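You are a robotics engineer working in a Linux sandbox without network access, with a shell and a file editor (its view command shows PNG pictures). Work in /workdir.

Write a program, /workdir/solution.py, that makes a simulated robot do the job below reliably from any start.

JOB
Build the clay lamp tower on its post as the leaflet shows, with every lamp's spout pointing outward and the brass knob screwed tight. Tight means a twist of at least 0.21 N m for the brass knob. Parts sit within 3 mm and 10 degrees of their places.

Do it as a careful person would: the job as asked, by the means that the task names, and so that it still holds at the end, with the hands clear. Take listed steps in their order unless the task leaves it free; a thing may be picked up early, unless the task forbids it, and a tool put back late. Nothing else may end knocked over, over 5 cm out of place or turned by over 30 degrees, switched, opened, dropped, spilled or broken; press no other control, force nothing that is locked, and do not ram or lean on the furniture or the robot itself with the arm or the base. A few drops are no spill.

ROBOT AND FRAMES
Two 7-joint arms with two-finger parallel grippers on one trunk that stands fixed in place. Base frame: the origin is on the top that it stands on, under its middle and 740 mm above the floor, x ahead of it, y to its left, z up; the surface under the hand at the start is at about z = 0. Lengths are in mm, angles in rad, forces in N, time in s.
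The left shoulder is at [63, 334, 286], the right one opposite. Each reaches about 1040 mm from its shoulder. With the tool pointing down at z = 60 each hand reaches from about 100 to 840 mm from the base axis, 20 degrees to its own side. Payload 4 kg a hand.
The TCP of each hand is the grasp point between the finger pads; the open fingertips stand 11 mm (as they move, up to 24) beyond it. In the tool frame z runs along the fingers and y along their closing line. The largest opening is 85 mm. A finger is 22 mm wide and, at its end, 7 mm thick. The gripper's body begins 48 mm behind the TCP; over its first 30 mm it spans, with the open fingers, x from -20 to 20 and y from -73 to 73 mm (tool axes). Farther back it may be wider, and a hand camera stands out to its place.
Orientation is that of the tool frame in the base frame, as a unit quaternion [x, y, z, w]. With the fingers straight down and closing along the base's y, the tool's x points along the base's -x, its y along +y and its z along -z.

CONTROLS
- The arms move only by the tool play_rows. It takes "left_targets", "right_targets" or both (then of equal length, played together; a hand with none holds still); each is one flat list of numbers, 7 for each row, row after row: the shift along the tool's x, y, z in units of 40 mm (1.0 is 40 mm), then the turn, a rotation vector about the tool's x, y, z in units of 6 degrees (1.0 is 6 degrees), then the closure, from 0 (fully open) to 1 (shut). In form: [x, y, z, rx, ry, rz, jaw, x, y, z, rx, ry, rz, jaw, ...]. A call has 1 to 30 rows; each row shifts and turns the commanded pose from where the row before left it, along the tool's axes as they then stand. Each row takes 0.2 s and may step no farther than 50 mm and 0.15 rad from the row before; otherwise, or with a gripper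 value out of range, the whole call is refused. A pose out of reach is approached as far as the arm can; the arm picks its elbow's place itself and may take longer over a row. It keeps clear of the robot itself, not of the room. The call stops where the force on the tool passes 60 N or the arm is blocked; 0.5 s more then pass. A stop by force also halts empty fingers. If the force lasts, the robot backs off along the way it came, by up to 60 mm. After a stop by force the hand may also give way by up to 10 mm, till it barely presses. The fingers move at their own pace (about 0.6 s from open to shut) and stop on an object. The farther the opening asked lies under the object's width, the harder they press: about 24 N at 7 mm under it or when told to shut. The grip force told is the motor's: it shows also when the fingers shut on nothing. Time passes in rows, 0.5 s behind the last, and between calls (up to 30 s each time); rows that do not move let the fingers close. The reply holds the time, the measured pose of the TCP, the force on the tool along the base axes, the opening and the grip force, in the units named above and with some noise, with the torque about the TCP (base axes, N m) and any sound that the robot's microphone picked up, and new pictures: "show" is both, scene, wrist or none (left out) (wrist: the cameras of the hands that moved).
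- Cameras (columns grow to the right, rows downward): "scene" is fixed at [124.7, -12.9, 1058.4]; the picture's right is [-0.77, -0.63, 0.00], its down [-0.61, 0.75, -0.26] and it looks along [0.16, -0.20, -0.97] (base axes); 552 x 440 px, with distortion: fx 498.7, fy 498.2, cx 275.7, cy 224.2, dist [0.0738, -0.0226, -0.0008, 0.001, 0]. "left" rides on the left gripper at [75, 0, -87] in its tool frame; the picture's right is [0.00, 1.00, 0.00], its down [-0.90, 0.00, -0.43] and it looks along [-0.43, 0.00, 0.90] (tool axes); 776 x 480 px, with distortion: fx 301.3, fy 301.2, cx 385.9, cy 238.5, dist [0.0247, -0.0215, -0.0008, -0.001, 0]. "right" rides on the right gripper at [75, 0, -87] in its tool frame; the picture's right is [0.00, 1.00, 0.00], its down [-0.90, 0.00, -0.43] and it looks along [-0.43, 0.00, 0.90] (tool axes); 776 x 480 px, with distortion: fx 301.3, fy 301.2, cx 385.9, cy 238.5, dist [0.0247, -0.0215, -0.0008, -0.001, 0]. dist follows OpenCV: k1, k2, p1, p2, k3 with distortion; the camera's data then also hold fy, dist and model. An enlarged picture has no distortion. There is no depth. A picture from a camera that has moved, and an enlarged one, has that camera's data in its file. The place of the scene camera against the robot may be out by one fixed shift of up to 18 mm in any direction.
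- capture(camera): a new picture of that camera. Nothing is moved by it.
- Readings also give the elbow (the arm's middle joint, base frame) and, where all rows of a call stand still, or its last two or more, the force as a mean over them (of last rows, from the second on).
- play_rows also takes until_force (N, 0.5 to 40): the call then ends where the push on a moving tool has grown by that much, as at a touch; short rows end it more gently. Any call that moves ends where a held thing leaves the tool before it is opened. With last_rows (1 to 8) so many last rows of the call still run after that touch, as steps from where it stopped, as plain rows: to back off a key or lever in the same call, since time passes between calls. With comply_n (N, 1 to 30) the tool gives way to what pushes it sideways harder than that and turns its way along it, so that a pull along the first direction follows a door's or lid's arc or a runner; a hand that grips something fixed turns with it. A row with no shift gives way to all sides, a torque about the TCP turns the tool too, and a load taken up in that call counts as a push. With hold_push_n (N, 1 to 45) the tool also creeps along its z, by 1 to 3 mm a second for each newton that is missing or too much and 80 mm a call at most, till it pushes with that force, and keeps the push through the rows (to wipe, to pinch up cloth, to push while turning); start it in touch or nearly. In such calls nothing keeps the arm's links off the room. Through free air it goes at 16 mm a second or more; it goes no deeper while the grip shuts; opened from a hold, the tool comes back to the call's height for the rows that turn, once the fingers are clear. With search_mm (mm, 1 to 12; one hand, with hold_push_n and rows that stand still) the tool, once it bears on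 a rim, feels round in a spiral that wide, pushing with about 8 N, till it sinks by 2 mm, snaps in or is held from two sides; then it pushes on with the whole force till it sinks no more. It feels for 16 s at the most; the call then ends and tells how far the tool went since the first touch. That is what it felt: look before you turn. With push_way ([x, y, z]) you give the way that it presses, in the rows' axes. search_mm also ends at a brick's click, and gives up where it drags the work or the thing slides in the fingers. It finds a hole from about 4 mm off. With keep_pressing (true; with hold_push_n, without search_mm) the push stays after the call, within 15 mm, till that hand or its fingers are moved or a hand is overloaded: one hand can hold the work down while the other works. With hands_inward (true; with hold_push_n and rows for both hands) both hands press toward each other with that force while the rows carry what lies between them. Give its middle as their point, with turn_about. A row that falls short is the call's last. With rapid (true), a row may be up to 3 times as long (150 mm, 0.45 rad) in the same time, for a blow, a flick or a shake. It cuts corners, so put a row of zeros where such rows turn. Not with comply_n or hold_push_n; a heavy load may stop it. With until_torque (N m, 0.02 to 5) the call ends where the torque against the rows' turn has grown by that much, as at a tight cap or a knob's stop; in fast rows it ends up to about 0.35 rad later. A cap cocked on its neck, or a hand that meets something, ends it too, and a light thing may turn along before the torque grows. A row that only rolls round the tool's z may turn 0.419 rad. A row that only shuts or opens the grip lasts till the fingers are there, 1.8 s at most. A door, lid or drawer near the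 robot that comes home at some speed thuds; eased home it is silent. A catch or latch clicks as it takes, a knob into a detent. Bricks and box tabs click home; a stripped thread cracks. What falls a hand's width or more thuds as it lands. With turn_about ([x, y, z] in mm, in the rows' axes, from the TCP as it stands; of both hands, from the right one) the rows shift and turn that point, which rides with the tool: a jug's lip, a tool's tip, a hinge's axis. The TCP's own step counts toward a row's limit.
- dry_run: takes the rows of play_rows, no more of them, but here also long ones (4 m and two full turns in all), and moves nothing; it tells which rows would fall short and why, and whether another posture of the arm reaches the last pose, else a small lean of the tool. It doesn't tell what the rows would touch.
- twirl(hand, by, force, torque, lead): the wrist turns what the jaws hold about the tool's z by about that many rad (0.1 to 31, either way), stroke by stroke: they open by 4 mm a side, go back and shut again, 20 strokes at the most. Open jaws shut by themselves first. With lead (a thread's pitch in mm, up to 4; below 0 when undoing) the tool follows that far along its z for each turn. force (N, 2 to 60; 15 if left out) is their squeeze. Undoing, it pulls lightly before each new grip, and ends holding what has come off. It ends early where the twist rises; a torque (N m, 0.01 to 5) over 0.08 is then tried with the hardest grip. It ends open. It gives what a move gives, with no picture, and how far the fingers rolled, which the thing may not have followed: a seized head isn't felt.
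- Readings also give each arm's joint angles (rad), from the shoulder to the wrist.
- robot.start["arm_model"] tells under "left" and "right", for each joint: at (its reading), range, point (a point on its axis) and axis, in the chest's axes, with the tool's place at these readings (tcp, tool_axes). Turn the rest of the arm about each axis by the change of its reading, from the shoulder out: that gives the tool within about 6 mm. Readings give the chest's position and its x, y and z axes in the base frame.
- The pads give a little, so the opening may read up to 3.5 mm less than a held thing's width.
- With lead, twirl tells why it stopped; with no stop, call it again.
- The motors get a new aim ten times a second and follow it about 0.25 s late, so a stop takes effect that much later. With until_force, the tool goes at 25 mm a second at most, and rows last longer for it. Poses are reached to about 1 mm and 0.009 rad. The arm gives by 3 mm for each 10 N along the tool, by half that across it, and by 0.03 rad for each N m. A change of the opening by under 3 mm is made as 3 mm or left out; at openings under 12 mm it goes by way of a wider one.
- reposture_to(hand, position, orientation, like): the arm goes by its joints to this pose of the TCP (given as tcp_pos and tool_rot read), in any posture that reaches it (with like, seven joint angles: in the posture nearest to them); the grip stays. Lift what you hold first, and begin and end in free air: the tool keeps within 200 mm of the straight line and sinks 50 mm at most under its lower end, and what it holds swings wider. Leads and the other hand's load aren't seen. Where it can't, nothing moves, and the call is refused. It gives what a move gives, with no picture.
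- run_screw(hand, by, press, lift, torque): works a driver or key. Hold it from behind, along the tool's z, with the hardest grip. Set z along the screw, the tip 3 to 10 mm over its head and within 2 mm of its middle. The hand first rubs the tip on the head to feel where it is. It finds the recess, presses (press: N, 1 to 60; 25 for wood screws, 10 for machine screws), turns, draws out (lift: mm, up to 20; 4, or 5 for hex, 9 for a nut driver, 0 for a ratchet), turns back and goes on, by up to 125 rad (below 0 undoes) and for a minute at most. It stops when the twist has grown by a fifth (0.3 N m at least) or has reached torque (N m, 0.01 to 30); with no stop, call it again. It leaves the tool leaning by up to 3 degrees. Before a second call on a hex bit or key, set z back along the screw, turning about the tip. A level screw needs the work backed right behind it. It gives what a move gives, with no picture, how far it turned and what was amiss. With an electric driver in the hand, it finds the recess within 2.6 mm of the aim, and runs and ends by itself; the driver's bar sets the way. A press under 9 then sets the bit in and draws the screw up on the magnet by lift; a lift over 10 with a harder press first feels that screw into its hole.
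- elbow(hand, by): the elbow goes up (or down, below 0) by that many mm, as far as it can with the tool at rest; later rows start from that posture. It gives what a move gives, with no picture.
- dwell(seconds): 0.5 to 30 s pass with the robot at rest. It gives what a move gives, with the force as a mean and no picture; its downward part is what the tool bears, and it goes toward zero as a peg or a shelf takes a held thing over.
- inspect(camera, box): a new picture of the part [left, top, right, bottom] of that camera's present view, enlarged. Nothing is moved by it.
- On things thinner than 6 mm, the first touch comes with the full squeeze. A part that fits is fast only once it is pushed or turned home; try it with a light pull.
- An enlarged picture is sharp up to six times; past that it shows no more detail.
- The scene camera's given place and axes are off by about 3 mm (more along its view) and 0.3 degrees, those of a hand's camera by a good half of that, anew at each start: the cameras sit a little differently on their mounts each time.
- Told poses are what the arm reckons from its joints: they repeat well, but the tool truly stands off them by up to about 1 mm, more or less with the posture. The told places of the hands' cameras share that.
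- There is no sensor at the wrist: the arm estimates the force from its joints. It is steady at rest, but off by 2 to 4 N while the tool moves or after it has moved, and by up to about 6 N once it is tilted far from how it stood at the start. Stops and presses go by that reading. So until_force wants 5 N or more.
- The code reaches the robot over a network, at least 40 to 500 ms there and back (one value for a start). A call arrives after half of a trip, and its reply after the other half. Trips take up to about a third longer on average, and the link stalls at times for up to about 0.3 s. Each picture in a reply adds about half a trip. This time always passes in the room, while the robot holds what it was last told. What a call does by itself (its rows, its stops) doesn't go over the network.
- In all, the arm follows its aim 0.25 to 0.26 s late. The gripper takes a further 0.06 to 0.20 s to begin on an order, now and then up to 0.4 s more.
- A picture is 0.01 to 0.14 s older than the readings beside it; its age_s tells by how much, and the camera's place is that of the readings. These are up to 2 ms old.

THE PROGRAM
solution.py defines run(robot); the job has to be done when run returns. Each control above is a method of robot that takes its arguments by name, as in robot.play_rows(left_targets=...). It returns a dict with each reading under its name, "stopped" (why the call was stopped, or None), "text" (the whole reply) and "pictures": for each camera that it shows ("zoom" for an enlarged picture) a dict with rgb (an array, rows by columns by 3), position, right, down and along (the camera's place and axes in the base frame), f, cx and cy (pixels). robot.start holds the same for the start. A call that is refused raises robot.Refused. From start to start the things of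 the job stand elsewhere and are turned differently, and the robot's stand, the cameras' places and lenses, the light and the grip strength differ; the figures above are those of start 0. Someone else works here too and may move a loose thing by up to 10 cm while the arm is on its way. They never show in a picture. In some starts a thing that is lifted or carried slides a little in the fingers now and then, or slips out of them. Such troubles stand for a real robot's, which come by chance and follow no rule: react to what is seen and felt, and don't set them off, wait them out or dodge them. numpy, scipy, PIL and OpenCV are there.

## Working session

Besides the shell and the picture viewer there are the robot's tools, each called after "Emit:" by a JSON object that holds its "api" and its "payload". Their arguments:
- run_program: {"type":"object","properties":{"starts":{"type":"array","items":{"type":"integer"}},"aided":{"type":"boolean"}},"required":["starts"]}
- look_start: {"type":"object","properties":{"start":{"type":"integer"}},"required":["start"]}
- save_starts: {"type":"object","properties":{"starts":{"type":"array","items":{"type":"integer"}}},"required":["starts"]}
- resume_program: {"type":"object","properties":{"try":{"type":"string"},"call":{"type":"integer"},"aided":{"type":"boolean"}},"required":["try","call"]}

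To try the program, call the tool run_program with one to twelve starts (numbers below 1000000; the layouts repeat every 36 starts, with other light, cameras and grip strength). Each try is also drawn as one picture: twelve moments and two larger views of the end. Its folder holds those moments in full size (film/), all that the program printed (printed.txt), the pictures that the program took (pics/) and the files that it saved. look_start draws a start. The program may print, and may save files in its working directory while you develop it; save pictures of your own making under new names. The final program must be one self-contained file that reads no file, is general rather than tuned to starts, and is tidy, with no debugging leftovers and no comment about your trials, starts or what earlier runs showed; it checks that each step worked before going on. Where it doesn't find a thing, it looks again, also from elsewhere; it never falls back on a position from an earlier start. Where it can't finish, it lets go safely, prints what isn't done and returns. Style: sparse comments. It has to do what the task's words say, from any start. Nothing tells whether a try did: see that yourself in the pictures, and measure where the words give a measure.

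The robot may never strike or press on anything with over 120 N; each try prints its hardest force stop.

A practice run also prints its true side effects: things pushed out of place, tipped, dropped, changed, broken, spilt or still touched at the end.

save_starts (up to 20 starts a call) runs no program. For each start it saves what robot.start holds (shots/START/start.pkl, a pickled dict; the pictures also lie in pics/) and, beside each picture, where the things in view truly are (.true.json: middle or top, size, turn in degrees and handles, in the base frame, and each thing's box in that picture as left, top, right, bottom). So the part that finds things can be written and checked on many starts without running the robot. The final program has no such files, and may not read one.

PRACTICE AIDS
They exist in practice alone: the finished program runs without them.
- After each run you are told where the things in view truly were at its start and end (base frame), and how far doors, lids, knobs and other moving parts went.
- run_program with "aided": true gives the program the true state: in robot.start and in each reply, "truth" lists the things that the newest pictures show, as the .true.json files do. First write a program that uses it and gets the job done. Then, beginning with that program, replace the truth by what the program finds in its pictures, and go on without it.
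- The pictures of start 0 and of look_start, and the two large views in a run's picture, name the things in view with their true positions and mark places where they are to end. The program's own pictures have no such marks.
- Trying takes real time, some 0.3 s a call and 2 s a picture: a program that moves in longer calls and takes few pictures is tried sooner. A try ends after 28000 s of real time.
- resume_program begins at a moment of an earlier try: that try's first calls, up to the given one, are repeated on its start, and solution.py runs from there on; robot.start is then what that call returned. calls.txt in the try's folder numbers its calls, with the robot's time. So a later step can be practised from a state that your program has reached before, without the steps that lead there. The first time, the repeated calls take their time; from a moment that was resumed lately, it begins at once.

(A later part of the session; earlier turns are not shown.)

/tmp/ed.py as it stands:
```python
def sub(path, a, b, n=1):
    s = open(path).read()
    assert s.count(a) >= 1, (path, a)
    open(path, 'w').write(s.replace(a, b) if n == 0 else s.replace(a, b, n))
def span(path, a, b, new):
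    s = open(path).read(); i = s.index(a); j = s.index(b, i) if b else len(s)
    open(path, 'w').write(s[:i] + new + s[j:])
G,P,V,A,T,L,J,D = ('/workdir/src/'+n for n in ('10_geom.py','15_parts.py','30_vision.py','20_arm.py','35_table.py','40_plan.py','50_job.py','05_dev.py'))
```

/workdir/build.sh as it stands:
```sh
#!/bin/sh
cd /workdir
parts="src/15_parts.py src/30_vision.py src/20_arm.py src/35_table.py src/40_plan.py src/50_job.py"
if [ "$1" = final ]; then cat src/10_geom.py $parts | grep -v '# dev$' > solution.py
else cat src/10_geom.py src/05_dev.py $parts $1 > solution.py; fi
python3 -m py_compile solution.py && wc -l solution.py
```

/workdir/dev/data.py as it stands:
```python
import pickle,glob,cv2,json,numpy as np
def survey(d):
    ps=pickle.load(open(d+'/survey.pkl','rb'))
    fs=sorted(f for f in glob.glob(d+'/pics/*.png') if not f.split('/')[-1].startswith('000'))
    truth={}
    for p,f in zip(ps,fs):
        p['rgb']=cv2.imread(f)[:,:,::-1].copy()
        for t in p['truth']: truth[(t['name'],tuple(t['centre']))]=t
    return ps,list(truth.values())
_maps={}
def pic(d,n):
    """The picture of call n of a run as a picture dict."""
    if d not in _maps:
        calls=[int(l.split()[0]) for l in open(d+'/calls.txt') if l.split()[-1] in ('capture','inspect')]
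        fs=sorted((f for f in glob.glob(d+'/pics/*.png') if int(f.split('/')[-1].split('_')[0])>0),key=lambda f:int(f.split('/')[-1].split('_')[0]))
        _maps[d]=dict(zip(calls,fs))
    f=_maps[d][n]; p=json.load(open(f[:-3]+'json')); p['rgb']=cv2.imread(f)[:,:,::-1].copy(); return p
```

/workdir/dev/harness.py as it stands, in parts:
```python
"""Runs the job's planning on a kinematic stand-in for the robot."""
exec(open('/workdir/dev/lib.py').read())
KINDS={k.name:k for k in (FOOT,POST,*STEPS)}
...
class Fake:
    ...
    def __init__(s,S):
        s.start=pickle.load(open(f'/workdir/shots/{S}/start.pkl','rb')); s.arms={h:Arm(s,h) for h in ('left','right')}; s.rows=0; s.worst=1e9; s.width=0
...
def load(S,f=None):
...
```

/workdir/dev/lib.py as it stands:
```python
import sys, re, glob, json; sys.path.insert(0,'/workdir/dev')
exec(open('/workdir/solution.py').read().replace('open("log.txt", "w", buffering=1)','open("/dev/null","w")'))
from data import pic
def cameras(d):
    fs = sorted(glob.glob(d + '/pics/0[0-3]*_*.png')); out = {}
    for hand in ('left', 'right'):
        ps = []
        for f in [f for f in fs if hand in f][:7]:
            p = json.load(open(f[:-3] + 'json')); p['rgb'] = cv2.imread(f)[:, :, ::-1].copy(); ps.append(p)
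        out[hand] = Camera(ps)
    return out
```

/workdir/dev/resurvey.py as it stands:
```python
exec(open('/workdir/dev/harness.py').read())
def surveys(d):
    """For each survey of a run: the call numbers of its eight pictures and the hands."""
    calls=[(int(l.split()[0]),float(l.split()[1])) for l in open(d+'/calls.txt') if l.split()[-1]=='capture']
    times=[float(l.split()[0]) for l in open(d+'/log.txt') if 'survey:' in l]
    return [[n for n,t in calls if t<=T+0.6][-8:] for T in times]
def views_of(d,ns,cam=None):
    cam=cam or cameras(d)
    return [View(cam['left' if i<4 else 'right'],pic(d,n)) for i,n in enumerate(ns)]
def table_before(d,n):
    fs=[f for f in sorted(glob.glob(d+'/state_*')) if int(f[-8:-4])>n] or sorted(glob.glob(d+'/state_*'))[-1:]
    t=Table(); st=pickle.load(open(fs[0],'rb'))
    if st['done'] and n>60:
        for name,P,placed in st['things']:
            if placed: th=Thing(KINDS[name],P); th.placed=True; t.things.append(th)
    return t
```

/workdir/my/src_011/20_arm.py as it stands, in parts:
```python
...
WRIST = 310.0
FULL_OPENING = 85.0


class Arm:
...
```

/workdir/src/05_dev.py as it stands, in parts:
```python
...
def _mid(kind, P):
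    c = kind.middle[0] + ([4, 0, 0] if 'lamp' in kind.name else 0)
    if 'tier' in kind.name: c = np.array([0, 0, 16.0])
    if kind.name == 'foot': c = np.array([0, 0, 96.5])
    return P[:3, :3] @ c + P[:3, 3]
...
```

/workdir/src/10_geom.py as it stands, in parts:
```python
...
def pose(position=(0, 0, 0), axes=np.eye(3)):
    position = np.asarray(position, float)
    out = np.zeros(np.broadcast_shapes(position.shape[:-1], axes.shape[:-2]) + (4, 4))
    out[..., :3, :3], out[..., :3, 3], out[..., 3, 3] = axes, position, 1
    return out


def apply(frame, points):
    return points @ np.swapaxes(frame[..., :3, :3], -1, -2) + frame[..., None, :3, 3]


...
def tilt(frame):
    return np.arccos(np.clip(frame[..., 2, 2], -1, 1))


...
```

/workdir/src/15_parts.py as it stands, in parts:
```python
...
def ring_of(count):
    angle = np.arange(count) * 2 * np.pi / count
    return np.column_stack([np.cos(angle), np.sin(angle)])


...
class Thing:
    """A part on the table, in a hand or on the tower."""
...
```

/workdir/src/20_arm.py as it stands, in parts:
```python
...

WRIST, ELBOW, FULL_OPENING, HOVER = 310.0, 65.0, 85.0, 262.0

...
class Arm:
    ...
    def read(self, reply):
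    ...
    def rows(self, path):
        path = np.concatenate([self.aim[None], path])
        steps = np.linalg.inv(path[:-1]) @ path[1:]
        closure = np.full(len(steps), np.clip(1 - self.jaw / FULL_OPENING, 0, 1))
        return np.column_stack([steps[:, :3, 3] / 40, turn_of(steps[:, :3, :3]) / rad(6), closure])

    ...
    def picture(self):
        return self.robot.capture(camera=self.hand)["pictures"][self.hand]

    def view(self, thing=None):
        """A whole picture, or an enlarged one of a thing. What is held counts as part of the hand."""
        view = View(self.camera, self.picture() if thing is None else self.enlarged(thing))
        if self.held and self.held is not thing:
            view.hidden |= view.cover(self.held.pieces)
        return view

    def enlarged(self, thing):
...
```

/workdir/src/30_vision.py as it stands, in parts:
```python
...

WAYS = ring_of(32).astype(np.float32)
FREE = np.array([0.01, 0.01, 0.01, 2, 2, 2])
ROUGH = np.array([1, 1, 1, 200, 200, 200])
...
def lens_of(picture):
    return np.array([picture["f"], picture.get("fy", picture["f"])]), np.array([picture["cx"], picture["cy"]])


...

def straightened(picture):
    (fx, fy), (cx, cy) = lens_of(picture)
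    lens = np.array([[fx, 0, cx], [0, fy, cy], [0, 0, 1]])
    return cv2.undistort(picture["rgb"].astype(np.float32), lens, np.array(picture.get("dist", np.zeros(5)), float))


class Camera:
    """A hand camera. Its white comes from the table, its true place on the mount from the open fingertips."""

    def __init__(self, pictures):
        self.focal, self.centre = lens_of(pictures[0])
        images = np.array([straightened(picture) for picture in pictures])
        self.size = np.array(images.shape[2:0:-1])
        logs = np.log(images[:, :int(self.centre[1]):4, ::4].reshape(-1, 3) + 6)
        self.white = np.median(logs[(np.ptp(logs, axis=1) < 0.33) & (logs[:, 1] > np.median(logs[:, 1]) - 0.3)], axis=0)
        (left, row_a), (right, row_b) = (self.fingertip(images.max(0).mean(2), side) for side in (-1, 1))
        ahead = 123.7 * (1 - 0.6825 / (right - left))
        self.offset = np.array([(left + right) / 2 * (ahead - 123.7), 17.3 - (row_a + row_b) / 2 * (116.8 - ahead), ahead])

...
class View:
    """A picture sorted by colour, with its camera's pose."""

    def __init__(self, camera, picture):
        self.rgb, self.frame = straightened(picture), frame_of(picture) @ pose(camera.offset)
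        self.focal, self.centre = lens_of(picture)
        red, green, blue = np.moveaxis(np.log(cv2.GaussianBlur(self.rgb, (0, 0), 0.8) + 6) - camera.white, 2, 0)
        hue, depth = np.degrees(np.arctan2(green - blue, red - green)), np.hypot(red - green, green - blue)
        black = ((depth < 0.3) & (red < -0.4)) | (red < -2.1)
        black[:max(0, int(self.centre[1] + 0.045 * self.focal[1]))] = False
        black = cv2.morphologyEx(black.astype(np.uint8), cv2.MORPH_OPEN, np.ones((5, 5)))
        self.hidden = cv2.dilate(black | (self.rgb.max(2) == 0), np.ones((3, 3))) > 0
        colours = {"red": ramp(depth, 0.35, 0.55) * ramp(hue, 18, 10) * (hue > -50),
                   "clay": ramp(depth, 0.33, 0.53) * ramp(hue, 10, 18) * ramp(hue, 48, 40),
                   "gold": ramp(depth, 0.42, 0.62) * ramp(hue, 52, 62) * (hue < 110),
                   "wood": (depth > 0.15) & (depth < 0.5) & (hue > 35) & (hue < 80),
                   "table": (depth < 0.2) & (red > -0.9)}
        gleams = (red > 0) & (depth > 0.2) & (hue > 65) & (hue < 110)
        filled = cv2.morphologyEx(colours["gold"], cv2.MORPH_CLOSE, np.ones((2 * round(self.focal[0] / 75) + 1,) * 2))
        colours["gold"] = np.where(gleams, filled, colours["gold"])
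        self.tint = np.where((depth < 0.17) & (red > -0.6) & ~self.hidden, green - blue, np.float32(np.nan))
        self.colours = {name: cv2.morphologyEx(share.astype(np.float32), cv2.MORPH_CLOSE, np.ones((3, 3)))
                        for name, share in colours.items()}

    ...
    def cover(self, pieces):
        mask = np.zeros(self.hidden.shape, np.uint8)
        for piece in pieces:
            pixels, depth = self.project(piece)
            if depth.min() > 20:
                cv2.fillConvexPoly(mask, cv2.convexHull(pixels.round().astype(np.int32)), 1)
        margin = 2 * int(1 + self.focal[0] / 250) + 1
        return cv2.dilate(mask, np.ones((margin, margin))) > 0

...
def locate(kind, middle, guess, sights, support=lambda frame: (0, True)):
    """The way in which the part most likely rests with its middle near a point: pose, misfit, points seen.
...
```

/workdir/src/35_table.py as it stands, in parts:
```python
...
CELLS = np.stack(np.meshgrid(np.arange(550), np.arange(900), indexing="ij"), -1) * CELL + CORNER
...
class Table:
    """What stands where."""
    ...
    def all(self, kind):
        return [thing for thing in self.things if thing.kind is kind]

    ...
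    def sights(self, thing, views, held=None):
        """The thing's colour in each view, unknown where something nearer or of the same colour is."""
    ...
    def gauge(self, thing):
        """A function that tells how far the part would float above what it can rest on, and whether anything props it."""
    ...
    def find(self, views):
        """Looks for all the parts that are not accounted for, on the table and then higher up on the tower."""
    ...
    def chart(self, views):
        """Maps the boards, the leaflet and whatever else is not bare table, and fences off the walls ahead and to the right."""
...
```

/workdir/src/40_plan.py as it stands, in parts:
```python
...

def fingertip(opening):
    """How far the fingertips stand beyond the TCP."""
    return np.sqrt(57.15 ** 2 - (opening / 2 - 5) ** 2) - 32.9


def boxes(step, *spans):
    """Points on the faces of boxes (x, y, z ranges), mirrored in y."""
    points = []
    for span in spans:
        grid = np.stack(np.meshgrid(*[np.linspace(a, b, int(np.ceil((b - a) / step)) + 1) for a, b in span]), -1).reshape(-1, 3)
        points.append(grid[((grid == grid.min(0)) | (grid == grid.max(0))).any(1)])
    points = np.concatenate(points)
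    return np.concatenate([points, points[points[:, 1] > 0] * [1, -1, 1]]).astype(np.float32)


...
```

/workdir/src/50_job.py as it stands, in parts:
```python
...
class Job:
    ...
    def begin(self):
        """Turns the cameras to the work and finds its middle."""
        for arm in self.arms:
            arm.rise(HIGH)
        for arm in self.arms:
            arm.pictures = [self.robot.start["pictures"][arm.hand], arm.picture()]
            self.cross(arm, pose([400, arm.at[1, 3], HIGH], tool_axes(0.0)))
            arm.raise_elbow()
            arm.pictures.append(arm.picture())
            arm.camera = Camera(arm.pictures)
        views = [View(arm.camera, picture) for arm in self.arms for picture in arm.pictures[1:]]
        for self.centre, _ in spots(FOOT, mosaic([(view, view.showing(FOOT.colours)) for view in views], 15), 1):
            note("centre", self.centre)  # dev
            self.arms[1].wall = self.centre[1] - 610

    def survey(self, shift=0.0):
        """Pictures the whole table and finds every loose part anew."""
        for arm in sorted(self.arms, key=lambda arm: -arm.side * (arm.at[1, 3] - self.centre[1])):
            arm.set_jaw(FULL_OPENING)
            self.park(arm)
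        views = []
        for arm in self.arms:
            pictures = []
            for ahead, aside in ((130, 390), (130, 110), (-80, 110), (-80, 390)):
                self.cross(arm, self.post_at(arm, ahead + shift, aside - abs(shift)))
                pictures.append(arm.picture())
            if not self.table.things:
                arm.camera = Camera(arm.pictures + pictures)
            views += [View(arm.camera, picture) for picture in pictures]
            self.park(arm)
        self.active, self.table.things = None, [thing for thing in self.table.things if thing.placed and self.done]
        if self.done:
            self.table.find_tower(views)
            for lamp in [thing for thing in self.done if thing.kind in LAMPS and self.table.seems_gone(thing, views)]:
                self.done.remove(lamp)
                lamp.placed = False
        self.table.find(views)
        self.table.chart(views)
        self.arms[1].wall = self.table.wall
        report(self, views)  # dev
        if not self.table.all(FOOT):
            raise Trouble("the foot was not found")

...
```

```bash
cd /workdir; cp -r src /tmp/src_before_mask; cat > /tmp/e.py <<'E'
exec(open('/tmp/ed.py').read())
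sub(V,'''def straightened(picture):''','''def fingertip(opening):
    """How far the fingertips stand beyond the TCP."""
    return np.sqrt(57.15 ** 2 - (opening / 2 - 5) ** 2) - 32.9


def finger_hulls(opening):
    """Roomy convex pieces round both fingers, in the tool frame."""
    half, tip = opening / 2, fingertip(opening)
    section = [(half - 3, tip + 3), (half + 15, tip + 3), (half - 3, -40), (half + 45, tip - 45), (85, -50)]
    return np.array([[(x, side * y, z) for x in (-15, 15) for y, z in section] for side in (-1, 1)])


def straightened(picture):''')
span(L,'def fingertip(opening):','def boxes(','')
sub(V,'''    def __init__(self, pictures):
        self.focal, self.centre = lens_of(pictures[0])
''','''    def __init__(self, pictures, mount):
        self.mount, (self.focal, self.centre) = mount, lens_of(pictures[0])
''')
sub(V,'''    def __init__(self, camera, picture):
''','''    def __init__(self, camera, picture, opening=FULL_OPENING):
''')
sub(V,'''        black = ((depth < 0.3) & (red < -0.4)) | (red < -2.1)
''','''        fingers = self.cover(apply(self.frame @ np.linalg.inv(camera.mount), finger_hulls(opening)))
        black = ((depth < 0.3) & (red < np.where(fingers, -0.4, -1.2))) | (red < -2.1)
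''')
sub(V,'mask = np.zeros(self.hidden.shape, np.uint8)','mask = np.zeros(self.rgb.shape[:2], np.uint8)')
sub(V,'WAYS = ring_of(32).astype(np.float32)\n','FULL_OPENING = 85.0\nWAYS = ring_of(32).astype(np.float32)\n')
sub(A,'WRIST, ELBOW, FULL_OPENING, HOVER = 310.0, 65.0, 85.0, 262.0','WRIST, ELBOW, HOVER = 310.0, 65.0, 262.0')
sub(A,'view = View(self.camera, self.picture() if thing is None else self.enlarged(thing))','view = View(self.camera, self.picture() if thing is None else self.enlarged(thing), self.opening)')
sub(J,'Camera(arm.pictures)','Camera(arm.pictures, arm.mount)')
sub(J,'Camera(arm.pictures + pictures)','Camera(arm.pictures + pictures, arm.mount)')
sub('/workdir/dev/lib.py','out[hand] = Camera(ps)','out[hand] = Camera(ps, MOUNT)')
sub('/workdir/dev/lib.py','def cameras(d):','MOUNT = pose([75,0,-87], Rotation.from_matrix(np.array([[0,1,0],[-0.9041,0,-0.4273],[-0.4273,0,0.9041]]).T).as_matrix())\ndef cameras(d):')
E
python3 /tmp/e.py; ./build.sh; cat dev/harness.py | head -60; grep -n "#50[0-9]\|#57[0-9]\|#58[0-9]\|#59[0-9]" runs/021_start60/log.txt | cut -c1-100; grep -n "tier\|bead\|knob" runs/021_start60/log.txt | grep "#" | cut -c1-160
```

```text
1766 solution.py
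"""Runs the job's planning on a kinematic stand-in for the robot."""
exec(open('/workdir/dev/lib.py').read())
KINDS={k.name:k for k in (FOOT,POST,*STEPS)}
LOG=[]
def note(*a): LOG.append(' '.join(str(x) for x in a))
dump_state=check=imprinted=lambda *a,**k:None
class Fake:
    class Refused(Exception): pass
    def __init__(s,S):
        s.start=pickle.load(open(f'/workdir/shots/{S}/start.pkl','rb')); s.arms={h:Arm(s,h) for h in ('left','right')}; s.rows=0; s.worst=1e9; s.width=0
    def reply(s):
        r={'stopped':None,'text':''}
        for h,a in s.arms.items():
            r.update({f'{h}_tcp_pos':a.at[:3,3],f'{h}_tool_rot':Rotation.from_matrix(a.at[:3,:3]).as_quat(),f'{h}_joint angles':a.joints,f'{h}_wrist_force':[0,0,0],f'{h}_torque':[0,0,0],f'{h}_opening':a.opening,f'{h}_finger_force':a.squeeze})
        return r
    def dry_run(s,**k): return {'text':''}
    def dwell(s,**k): return s.reply()
    def play_rows(s,**k):
        for h,a in s.arms.items():
            if h+'_targets' in k:
                P=[a.at]
                for r in np.reshape(k[h+'_targets'],(-1,7)): P.append(P[-1]@pose(r[:3]*40,turn(r[3:6]*rad(6))))
                ang,pl,miss=a.follow(a.joints,np.array(P)[None]); a.joints=ang[0,-1]; a.at=P[-1]; s.rows+=len(P)+2
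                if h=='right': s.worst=min(s.worst,pl[0,:,3,1].min())
                over=np.maximum(ang[0]-a.limits[:,1],a.limits[:,0]-ang[0]).max(0)
                if over.max()>0.02 or miss.max()>5: note('LIMIT',h,over.argmax()+1,'%.2f %.0f'%(over.max(),miss.max()))
                o=85*(1-r[6]); w=s.width; a.opening,a.squeeze=(w,25) if abs(o-(w-8))<0.1 else (o,0)
        return s.reply()
    def elbow(s,hand,by):
        a=s.arms[hand]; q=a.joints
        for _ in range(80):
            _,ax,pt=a.forward(q[None]); J=np.concatenate([np.cross(ax[0],a.at[:3,3]-pt[0])/1000,ax[0]],1); n=np.linalg.svd(J.T)[2][-1]
            c=[a.follow(q+d*n,a.at[None,None])[0][0,-1] for d in (0.05,-0.05)]
            z=a.forward(np.array(c+[q]))[2][:,3,2]; i=z.argmax()
            if i==2 or (c[i]>a.limits[:,1]).any() or (c[i]<a.limits[:,0]).any(): break
            q=c[i]
        a.joints=q; return s.reply()
    def reposture_to(s,hand,position,orientation,like):
        a=s.arms[hand]; goal=pose(position,Rotation.from_quat(orientation).as_matrix()); best=None
        for j1 in (-1,0,1):
          for j7 in (-2,0,2):
            q=np.array(like,float); q[0]=j1; q[6]=j7; q=wrap(a.follow(q,between(a.forward(q[None])[0][0],goal,15)[None])[0][0,-1])
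            if best is None or np.linalg.norm(q-like)<np.linalg.norm(best-like): best=q
        a.joints,a.at=best,goal; return s.reply()
def fall(thing,table):
    k,P=thing.kind,thing.kind.plain(thing.pose); t=np.degrees(tilt(P)); mid=apply(P,k.middle)[0]
    new=0 if t<32 else 90 if k not in LAMPS else 50 if t<115 else 180
    if t>0.01:
        R=turn(unit(np.cross(UP,P[:3,2]) if t<179.9 else np.array([1.,0,0]))*rad(new-t))@P[:3,:3]
        if not new: R=spin(heading(R))
        P=pose(mid-R@k.middle[0],R)
    pts=apply(P,k.pieces.reshape(-1,3)); P[2,3]-=(pts[:,2]-table.level[cells(pts)]).min(); thing.pose=k.plain(P)
class Sim(Job):
    def examine(s,thing):
        s.study(s.look_down(thing.middle,(0,120)),thing,2); s.robot.width=thing.kind.width
    def study(s,arm,thing,count): return []
    def confirm(s,arm,thing): return None,thing.pose
    def follow(s,arm): return True
    def measure_tower(s,arm,count): pass
    def measure_post(s):
175:  705    examine yellow lamp m0.43 n26 err [7.8 0.3 0.5] tilt 0/45 dyaw 0.0 #503
177:  712    confirm d[-0.6  0.3 -0.2] r[-37.4  -0.2 114.2] yellow lamp m0.80 n15 err [ 1.6 -4.   0.
199:  796    confirm d[ 0.2 -1.1  0. ] r[ 0.   0.  -0.1] yellow lamp m0.21 n30 err [ 0.2  0.2 -0.5] 
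200:  801    confirm d[ 0.4 -0.8  0. ] r[-0.  0. -0.] yellow lamp m0.28 n31 err [ 0.3 -0.1 -0.5] til
203:  812    tower d[ 0.  -1.5 -0.2] r0.3 narrow tier m0.25 n85 err [-0.4  0.9 -0.2] tilt 0/0 dyaw 0
204:  814    follow 0.69 n900 d[-0.1  0.2 -0.6] r[-0.7 -0.7  0.6] err [ 0.5 -0.  -0.7] tilt 1/2 dyaw
208:  829    verify d[ 0.5  0.2 -0.6] r[ 0.1 -0.2  0.5] yellow lamp m0.17 n32 err [0.8 0.2 0.9] tilt
14:   72    examine short bead m0.36 n64 err [-1.5  0.5 -0. ] tilt 0/0 dyaw 0.0 #54
16:   82    confirm d[ 0.4 -0.4  0.6] r[ 0.  0. -0.] short bead m0.16 n14 err [-1.1 -0.3  0. ] tilt 0/0 dyaw 0.0 #59
17:   86    confirm d[ 0.5 -0.2  0.7] r[-0.  0.  0.] short bead m0.19 n14 err [-1.4 -0.4  0. ] tilt 0/0 dyaw 0.0 #62
32:  145    examine wide tier m0.37 n221 err [-1.4 -0.6  0. ] tilt 0/0 dyaw 0.1 #105
34:  154    confirm d[ 0.2 -0.9  0.3] r[ 0. -0. -0.] wide tier m0.20 n38 err [-0.5 -0.7 -0. ] tilt 0/0 dyaw 0.2 #110
35:  159    confirm d[ 0.4 -0.8  0.6] r[ 0.  0. -0.] wide tier m0.33 n59 err [-0.5 -1.1 -0. ] tilt 0/0 dyaw 0.2 #113
45:  200    verify d[-0.5 -0.9 -0.5] r[ 0.1 -0.  -0.1] wide tier m0.30 n62 err [-1.5 -0.3 -0.5] tilt 0/0 dyaw -0.1 #141
55:  237    tower d[-1.6 -0.7 -0. ] r-0.0 wide tier m0.27 n88 err [-2.7 -0.1 -0. ] tilt 0/0 dyaw -0.1 #169
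72:  304    tower d[ 0.8  3.2 -0. ] r-0.2 wide tier m0.37 n53 err [-1.9  3.1 -0. ] tilt 0/0 dyaw -0.3 #215
102:  422    tower d[ 1.1 -0.6 -0.2] r-0.1 wide tier m0.43 n78 err [-0.8  2.5 -0.2] tilt 0/1 dyaw -0.4 #296
130:  552    tower d[ 0.6 -0.7 -0.5] r-0.2 wide tier m0.48 n105 err [-0.2  0.8 -0.5] tilt 0/0 dyaw 0.4 #382
142:  580    examine tall bead m0.18 n54 err [ 0.4  0.9 -0. ] tilt 0/0 dyaw 0.0 #407
144:  590    confirm d[0.5 0.2 0.2] r[-0.  0.  0.] tall bead m0.33 n28 err [ 0.9  0.8 -0. ] tilt 0/0 dyaw 0.0 #412
145:  594    confirm d[0.3 0.6 0.1] r[-0.  0.  0.] tall bead m0.36 n30 err [ 0.9  0.4 -0. ] tilt 0/0 dyaw 0.0 #415
149:  608    tower d[-0.3 -0.8 -0.6] r0.3 wide tier m0.54 n202 err [-0.5  0.  -0.6] tilt 0/0 dyaw -0.3 #427
155:  633    tower d[ 0.1  0.1 -0.4] r0.0 wide tier m0.53 n84 err [-0.4  0.1 -0.4] tilt 0/0 dyaw -0.3 #445
159:  644    examine narrow tier m0.35 n247 err [ 1.2  0.9 -0. ] tilt 0/0 dyaw 0.0 #456
161:  651    confirm d[-0.9  0.1  0. ] r[-0. -0. -0.] narrow tier m0.25 n101 err [ 0.4  0.5 -0. ] tilt 0/0 dyaw 0.1 #461
162:  655    confirm d[-1.   0.5  0.1] r[-0.  0.  0.] narrow tier m0.28 n82 err [ 0.3  0.2 -0.1] tilt 0/0 dyaw 0.0 #464
166:  671    tower d[-0.6 -0.5 -0.5] r-0.0 wide tier m0.48 n184 err [-1.1 -0.4 -0.5] tilt 0/0 dyaw -0.3 #476
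171:  693    verify d[ 0.8 -0.3 -0.7] r[-0.   0.1  0.2] narrow tier m0.14 n90 err [-0.2  0.3 -0.7] tilt 0/0 dyaw 0.2 #492
203:  812    tower d[ 0.  -1.5 -0.2] r0.3 narrow tier m0.25 n85 err [-0.4  0.9 -0.2] tilt 0/0 dyaw 0.2 #582
218:  861    tower d[ 0.4 -0.5 -0.3] r-0.3 narrow tier m0.41 n84 err [ 0.9  0.4 -0.3] tilt 0/0 dyaw -0.1 #624
233:  913    tower d[ 0.4  0.3 -0.2] r0.2 narrow tier m0.54 n73 err [ 0.3  0.8 -0.2] tilt 0/0 dyaw 0.2 #666
248:  969    tower d[ 1.4 -0.2 -0.5] r-0.8 narrow tier m0.75 n98 err [ 1.7  0.6 -0.5] tilt 0/0 dyaw -0.7 #708
257:  996    examine brass knob m0.44 n92 err [ 1.4 -0.8 -0. ] tilt 89/90 dyaw 0.0 #733
261: 1011    confirm d[-1.4 -0.1 -0. ] r[-0. -0.  0.] brass knob m0.52 n40 err [ 0.9  0.5 -0. ] tilt 89/90 dyaw 0.0 #743
262: 1016    confirm d[-0.8  0.2  0. ] r[ 0.   0.1 -0.2] brass knob m0.30 n36 err [ 1. -0. -0.] tilt 89/90 dyaw 0.0 #746
271: 1054    examine brass knob m0.40 n49 err [ 0.6  0.9 -0. ] tilt 0/0 dyaw 0.0 #772
273: 1062    confirm d[-0.   0.2  0. ] r[-0. -0. -0.] brass knob m0.81 n38 err [ 0.7  0.7 -0. ] tilt 0/0 dyaw 0.0 #777
274: 1066    confirm d[-0.4  0.6  0. ] r[ 0. -0. -0.] brass knob m0.41 n39 err [ 0.6  0.2 -0. ] tilt 0/0 dyaw 0.0 #780
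278: 1081    tower d[-2.1 -0.3 -0.7] r0.1 narrow tier m0.67 n206 err [-0.4  0.2 -0.7] tilt 0/0 dyaw -0.6 #792
283: 1100    verify d[ 0.1 -0.7 -0.7] r[ -0.9   1.1 -33.1] brass knob m0.32 n32 err [ 0.2 -0.2 -1.7] tilt 1/0 dyaw 0.0 #808
289: 1117    tower d[-1.5  1.5 -0.7] r-0.2 narrow tier m0.72 n163 err [-0.9  0.7 -0.7] tilt 0/0 dyaw -0.7 #821
295: 1321    tight [230.  210.6 177.6] brass knob m0.67 n66 err [-2.   0.6 -0.4] tilt 0/0 dyaw 0.0 #838
```

```bash
cd /workdir; cat > /tmp/h.py <<'E'
exec(open('/workdir/dev/lib.py').read())
d='runs/021_start60'; C=cameras(d); rows=[]
for n,o in ((497,85),(500,85),(503,85),(508,62),(519,62),(582,47),(59,54),(113,50),(427,39),(476,35),(746,44),(792,29)):
    v=View(C['right' if 'right' in __import__('data')._maps.get(d,{}).get(n,'right') else 'left'],pic(d,n),o); im=np.clip(v.rgb[:,:,::-1],0,255).astype('u1'); m=im.copy(); m[v.hidden]=(m[v.hidden]*0.6+np.array((100,0,100))).astype('u1')
    c=v.cover(apply(v.frame@np.linalg.inv(MOUNT),finger_hulls(o))).astype('u1'); cv2.drawContours(m,cv2.findContours(c,cv2.RETR_LIST,cv2.CHAIN_APPROX_NONE)[0],-1,(0,255,0),1)
    rows.append(cv2.resize(m,None,fx=0.65,fy=0.65))
cv2.imwrite('my/a.png',np.vstack([np.hstack(rows[i:i+3]) for i in range(0,12,3)]))
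E
python3 /tmp/h.py
```

```text
Traceback (most recent call last):
  File "/tmp/h.py", line 7, in <module>
    cv2.imwrite('my/a.png',np.vstack([np.hstack(rows[i:i+3]) for i in range(0,12,3)]))
                                      ~~~~~~~~~^^^^^^^^^^^^^
ValueError: all the input array dimensions except for the concatenation axis must match exactly, but along dimension 0, the array at index 0 has size 312 and the array at index 1 has size 313
```

View /workdir/my/a.png

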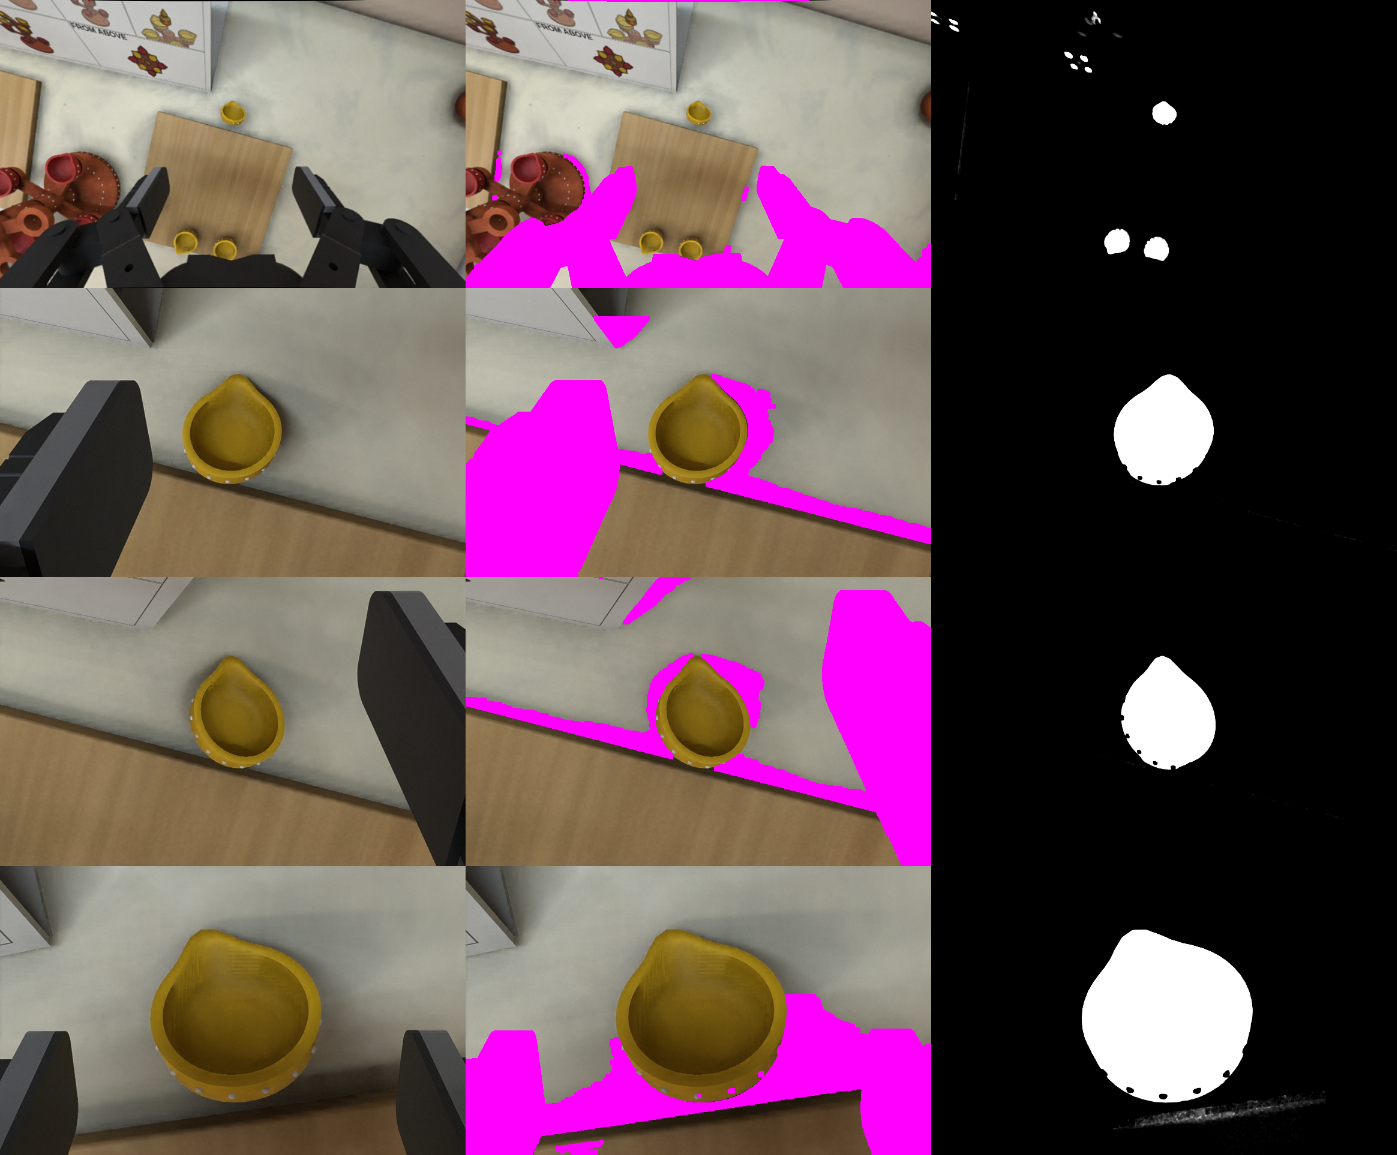

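```bash
cd /workdir; sed -i 's/cv2.resize(m,None,fx=0.65,fy=0.65)/cv2.resize(m,(500,310))/' /tmp/h.py; python3 /tmp/h.py && echo ok
```

```text
ok
```

View /workdir/my/a.png

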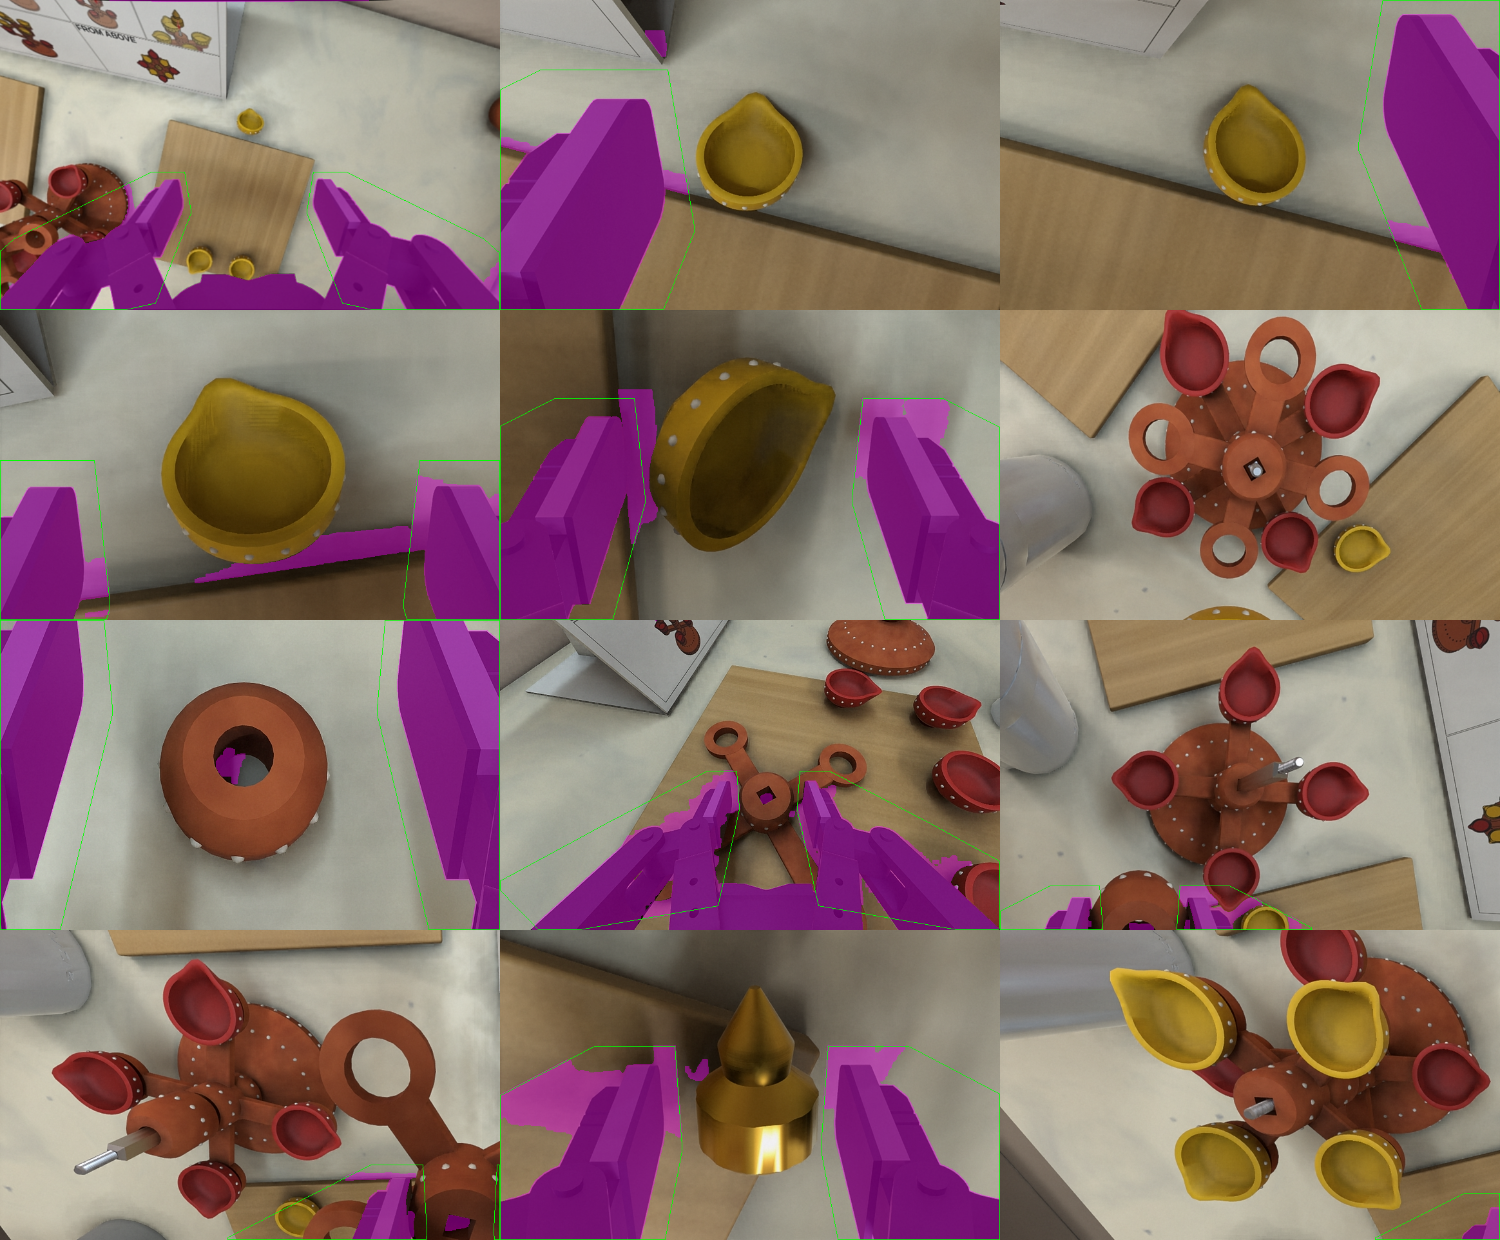

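```bash
cd /workdir; cat > /tmp/e.py <<'E'
exec(open('/tmp/ed.py').read())
span(V,'def finger_hulls(','def straightened(','''def hand_hulls(opening):
    """Roomy convex pieces round the fingers and the palm, in the tool frame."""
    half, tip = opening / 2, fingertip(opening)
    finger = [(15, half - 3, tip + 3), (15, half + 15, tip + 3), (15, half - 3, -40), (15, half + 45, tip - 45), (15, 85, -50)]
    palm = [(22, 0, -44), (22, 45, -44), (42, 0, -62), (42, 20, -62), (22, 45, -70)]
    return np.array([[(x * back, y * side, z) for x, y, z in piece for back in (-1, 1)] for piece in (finger, palm) for side in (-1, 1)])


''')
sub(V,'''        fingers = self.cover(apply(self.frame @ np.linalg.inv(camera.mount), finger_hulls(opening)))
        black = ((depth < 0.3) & (red < np.where(fingers, -0.4, -1.2))) | (red < -2.1)
''','''        hand = self.cover(apply(self.frame @ np.linalg.inv(camera.mount), hand_hulls(opening)))
        black = ((depth < 0.3) & (red < np.where(hand, -0.4, -1.2))) | (red < -2.1)
''')
E
python3 /tmp/e.py; ./build.sh
cat > dev/cmp_survey.py <<'E'
exec(open('/workdir/dev/resurvey.py').read())
import os
new_hulls=hand_hulls
def old_hulls(o): return np.array([[(x,y,z) for x in (-400,60) for y in (-400,400) for z in (0,1)]],float)
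for d in sys.argv[1:]:
    ns=surveys(d)[0]; cam=cameras(d); res=[]
    for hand_hulls in (old_hulls,new_hulls):
        vs=views_of(d,ns,cam); t=Table(); t.find(vs); t.chart(vs); res.append(t)
    a,b=res; worst=0; bad=[]
    for th in a.things:
        o=min(b.all(th.kind),key=lambda x:np.linalg.norm(x.middle-th.middle),default=None)
        if o is None or np.linalg.norm(o.middle-th.middle)>3 or abs(tilt(o.pose)-tilt(th.pose))>0.15: bad.append((th.kind.name,th.middle,round(np.degrees(tilt(th.pose))),None if o is None else (o.middle,round(np.degrees(tilt(o.pose))))))
    near=(np.abs(CELLS[...,1]-a.things[0].pose[1,3])<560)&(CELLS[...,0]>50)&(CELLS[...,0]<650)
    print(d,len(a.things),len(b.things),'ground up/down',((b.ground>a.ground+20)&near).sum(),((b.ground<a.ground-20)&near).sum(),'level',(a.level!=b.level).sum(),'wall',a.wall-b.wall,bad,flush=True)
E
export OMP_NUM_THREADS=1; (timeout 560 python3 dev/cmp_survey.py runs/021_start* > /tmp/c1.txt 2>&1 &) ; timeout 560 python3 dev/cmp_survey.py runs/019_start* > /tmp/c2.txt 2>&1; sleep 5; cat /tmp/c1.txt /tmp/c2.txt | cut -c1-330
```

```text
1767 solution.py
runs/021_start28 15 15 ground up/down 58 29 level 283 wall 0.0 []
runs/021_start34 15 15 ground up/down 33 61 level 280 wall 0.0 []
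runs/021_start37 15 15 ground up/down 0 20 level 71 wall 0.0 [('brass knob', array([ 312.3, -397.7,    8.2]), 90, (array([ 309.7, -403.5,   14.9]), 0))]
runs/021_start41 15 15 ground up/down 197 41 level 560 wall 4.0 []
runs/021_start44 15 15 ground up/down 53 36 level 564 wall -2.0 []
runs/021_start51 15 15 ground up/down 9 26 level 0 wall 0.0 []
runs/021_start56 15 15 ground up/down 10 87 level 282 wall 0.0 []
runs/021_start58 15 15 ground up/down 81 288 level 282 wall 0.0 []
runs/021_start60 15 15 ground up/down 24 28 level 0 wall 0.0 []
runs/021_start64 15 15 ground up/down 71 87 level 421 wall 0.0 []
runs/021_start66 15 15 ground up/down 0 9 level 0 wall 0.0 []
runs/019_start0 15 15 ground up/down 11 29 level 564 wall 0.0 []
runs/019_start1 15 15 ground up/down 0 26 level 72 wall 0.0 []
runs/019_start13 15 15 ground up/down 5 27 level 0 wall 0.0 []
runs/019_start14 15 15 ground up/down 11 45 level 0 wall 0.0 []
runs/019_start16 15 15 ground up/down 0 54 level 0 wall 0.0 []
runs/019_start2 15 15 ground up/down 2 31 level 0 wall 0.0 []
runs/019_start25 15 15 ground up/down 18 36 level 0 wall 0.0 []
runs/019_start28 15 15 ground up/down 43 36 level 283 wall 0.0 []
runs/019_start3 15 15 ground up/down 4 15 level 0 wall 0.0 []
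runs/019_start30 15 15 ground up/down 0 13 level 0 wall 0.0 []
runs/019_start33 15 15 ground up/down 5 48 level 142 wall 0.0 [('brass knob', array([ 301.4, -605.8,   17.4]), 0, (array([ 302.6, -604.8,   19.7]), 12))]
runs/019_start34 15 15 ground up/down 33 61 level 420 wall 0.0 []
```

```bash
cd /workdir; cat > dev/cmp_examine.py <<'E'
exec(open('/workdir/dev/resurvey.py').read())
import data
for d in sys.argv[1:]:
    cam=cameras(d); ins=[int(l.split()[0]) for l in open(d+'/calls.txt') if l.split()[-1]=='inspect']; out=[]
    states={int(f[-8:-4]):f for f in glob.glob(d+'/state_*')}
    for l in open(d+'/log.txt'):
        m=re.search(r'examine (.*) m([\d.]+) n(\d+) err \[(.*)\] tilt (\d+)/(\d+) dyaw (\S+) #(\d+)',l)
        if not m or int(m[8]) not in states: continue
        n=int(m[8]); st=pickle.load(open(states[n],'rb')); t=Table(); t.level=cv2.imdecode(st['level'],-1).astype('f4')/10
        t.things=[Thing(KINDS[a],P) for a,P,_ in st['things']]; th=t.things[st['thing']]
        true=_mid(th.kind,th.pose)-np.array(m[4].split(),float)
        ps=[pic(d,k) for k in [i for i in ins if i<=n][-2:]]; hand='left' if 'left' in data._maps[d][[int(x.split()[0]) for x in open(d+'/calls.txt') if x.split()[-1]=='capture' and int(x.split()[0])<n][-1]] else 'right'
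        vs=[View(cam[hand],p) for p in ps]
        P,mis,seen=locate(th.kind,th.middle,th.pose[:3,:3],t.sights(th,vs),t.gauge(th))
        e0,e1=np.linalg.norm(np.array(m[4].split(),float)),np.linalg.norm(_mid(th.kind,P)-true); out.append((e0,e1,int(m[3]),seen))
        tt=np.degrees(tilt(P)); 
        if abs(e0-e1)>0.7 or abs(tt-int(m[5]))>3: print(d,n,m[1],'err %.1f -> %.1f  n %s -> %d  m %s -> %.2f tilt %s -> %.0f / %s'%(e0,e1,m[3],seen,m[2],mis,m[5],tt,m[6]),flush=True)
    print(d,np.mean(out,0).round(2).tolist(),flush=True)
E
export OMP_NUM_THREADS=1; (timeout 560 python3 dev/cmp_examine.py runs/021_start* > /tmp/c1.txt 2>&1 &) ; timeout 560 python3 dev/cmp_examine.py runs/019_start* > /tmp/c2.txt 2>&1; sleep 15; cat /tmp/c1.txt /tmp/c2.txt | cut -c1-200
```

```text
runs/021_start28 [1.19, 1.2, 86.5, 87.62]
runs/021_start34 [1.39, 1.39, 86.86, 90.93]
runs/021_start37 [1.13, 1.12, 72.36, 87.43]
runs/021_start41 [1.21, 1.21, 83.59, 86.47]
runs/021_start44 [1.13, 1.14, 82.53, 85.94]
runs/021_start51 [1.44, 1.44, 86.6, 89.27]
runs/021_start56 [1.33, 1.35, 81.8, 88.27]
runs/021_start58 [1.85, 1.86, 77.59, 85.47]
runs/021_start60 503 yellow lamp err 7.8 -> 2.5  n 26 -> 64  m 0.43 -> 0.46 tilt 0 -> 50 / 45
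runs/021_start60 [1.71, 1.4, 80.59, 85.76]
runs/021_start64 [0.66, 0.64, 82.53, 86.35]
runs/021_start66 [1.02, 1.0, 83.93, 89.43]
runs/021_start67 [1.66, 1.67, 88.93, 92.14]
runs/019_start0 [1.14, 1.15, 78.65, 86.18]
runs/019_start1 [1.88, 1.86, 82.57, 89.14]
runs/019_start13 [1.31, 1.3, 85.86, 89.93]
runs/019_start14 [1.19, 1.2, 88.13, 90.4]
runs/019_start16 [1.88, 1.85, 96.44, 98.19]
runs/019_start2 [1.29, 1.31, 92.5, 98.5]
runs/019_start25 [1.15, 1.15, 86.23, 89.46]
runs/019_start28 [0.8, 0.81, 62.09, 68.09]
runs/019_start3 [2.3, 2.32, 83.14, 86.64]
runs/019_start30 737 brass knob err 0.6 -> 0.5  n 48 -> 96  m 0.77 -> 0.66 tilt 96 -> 90 / 90
runs/019_start30 [1.24, 1.21, 77.22, 86.89]
runs/019_start33 [1.16, 1.15, 81.38, 86.31]
runs/019_start34 [1.0, 0.96, 143.5, 149.0]
```

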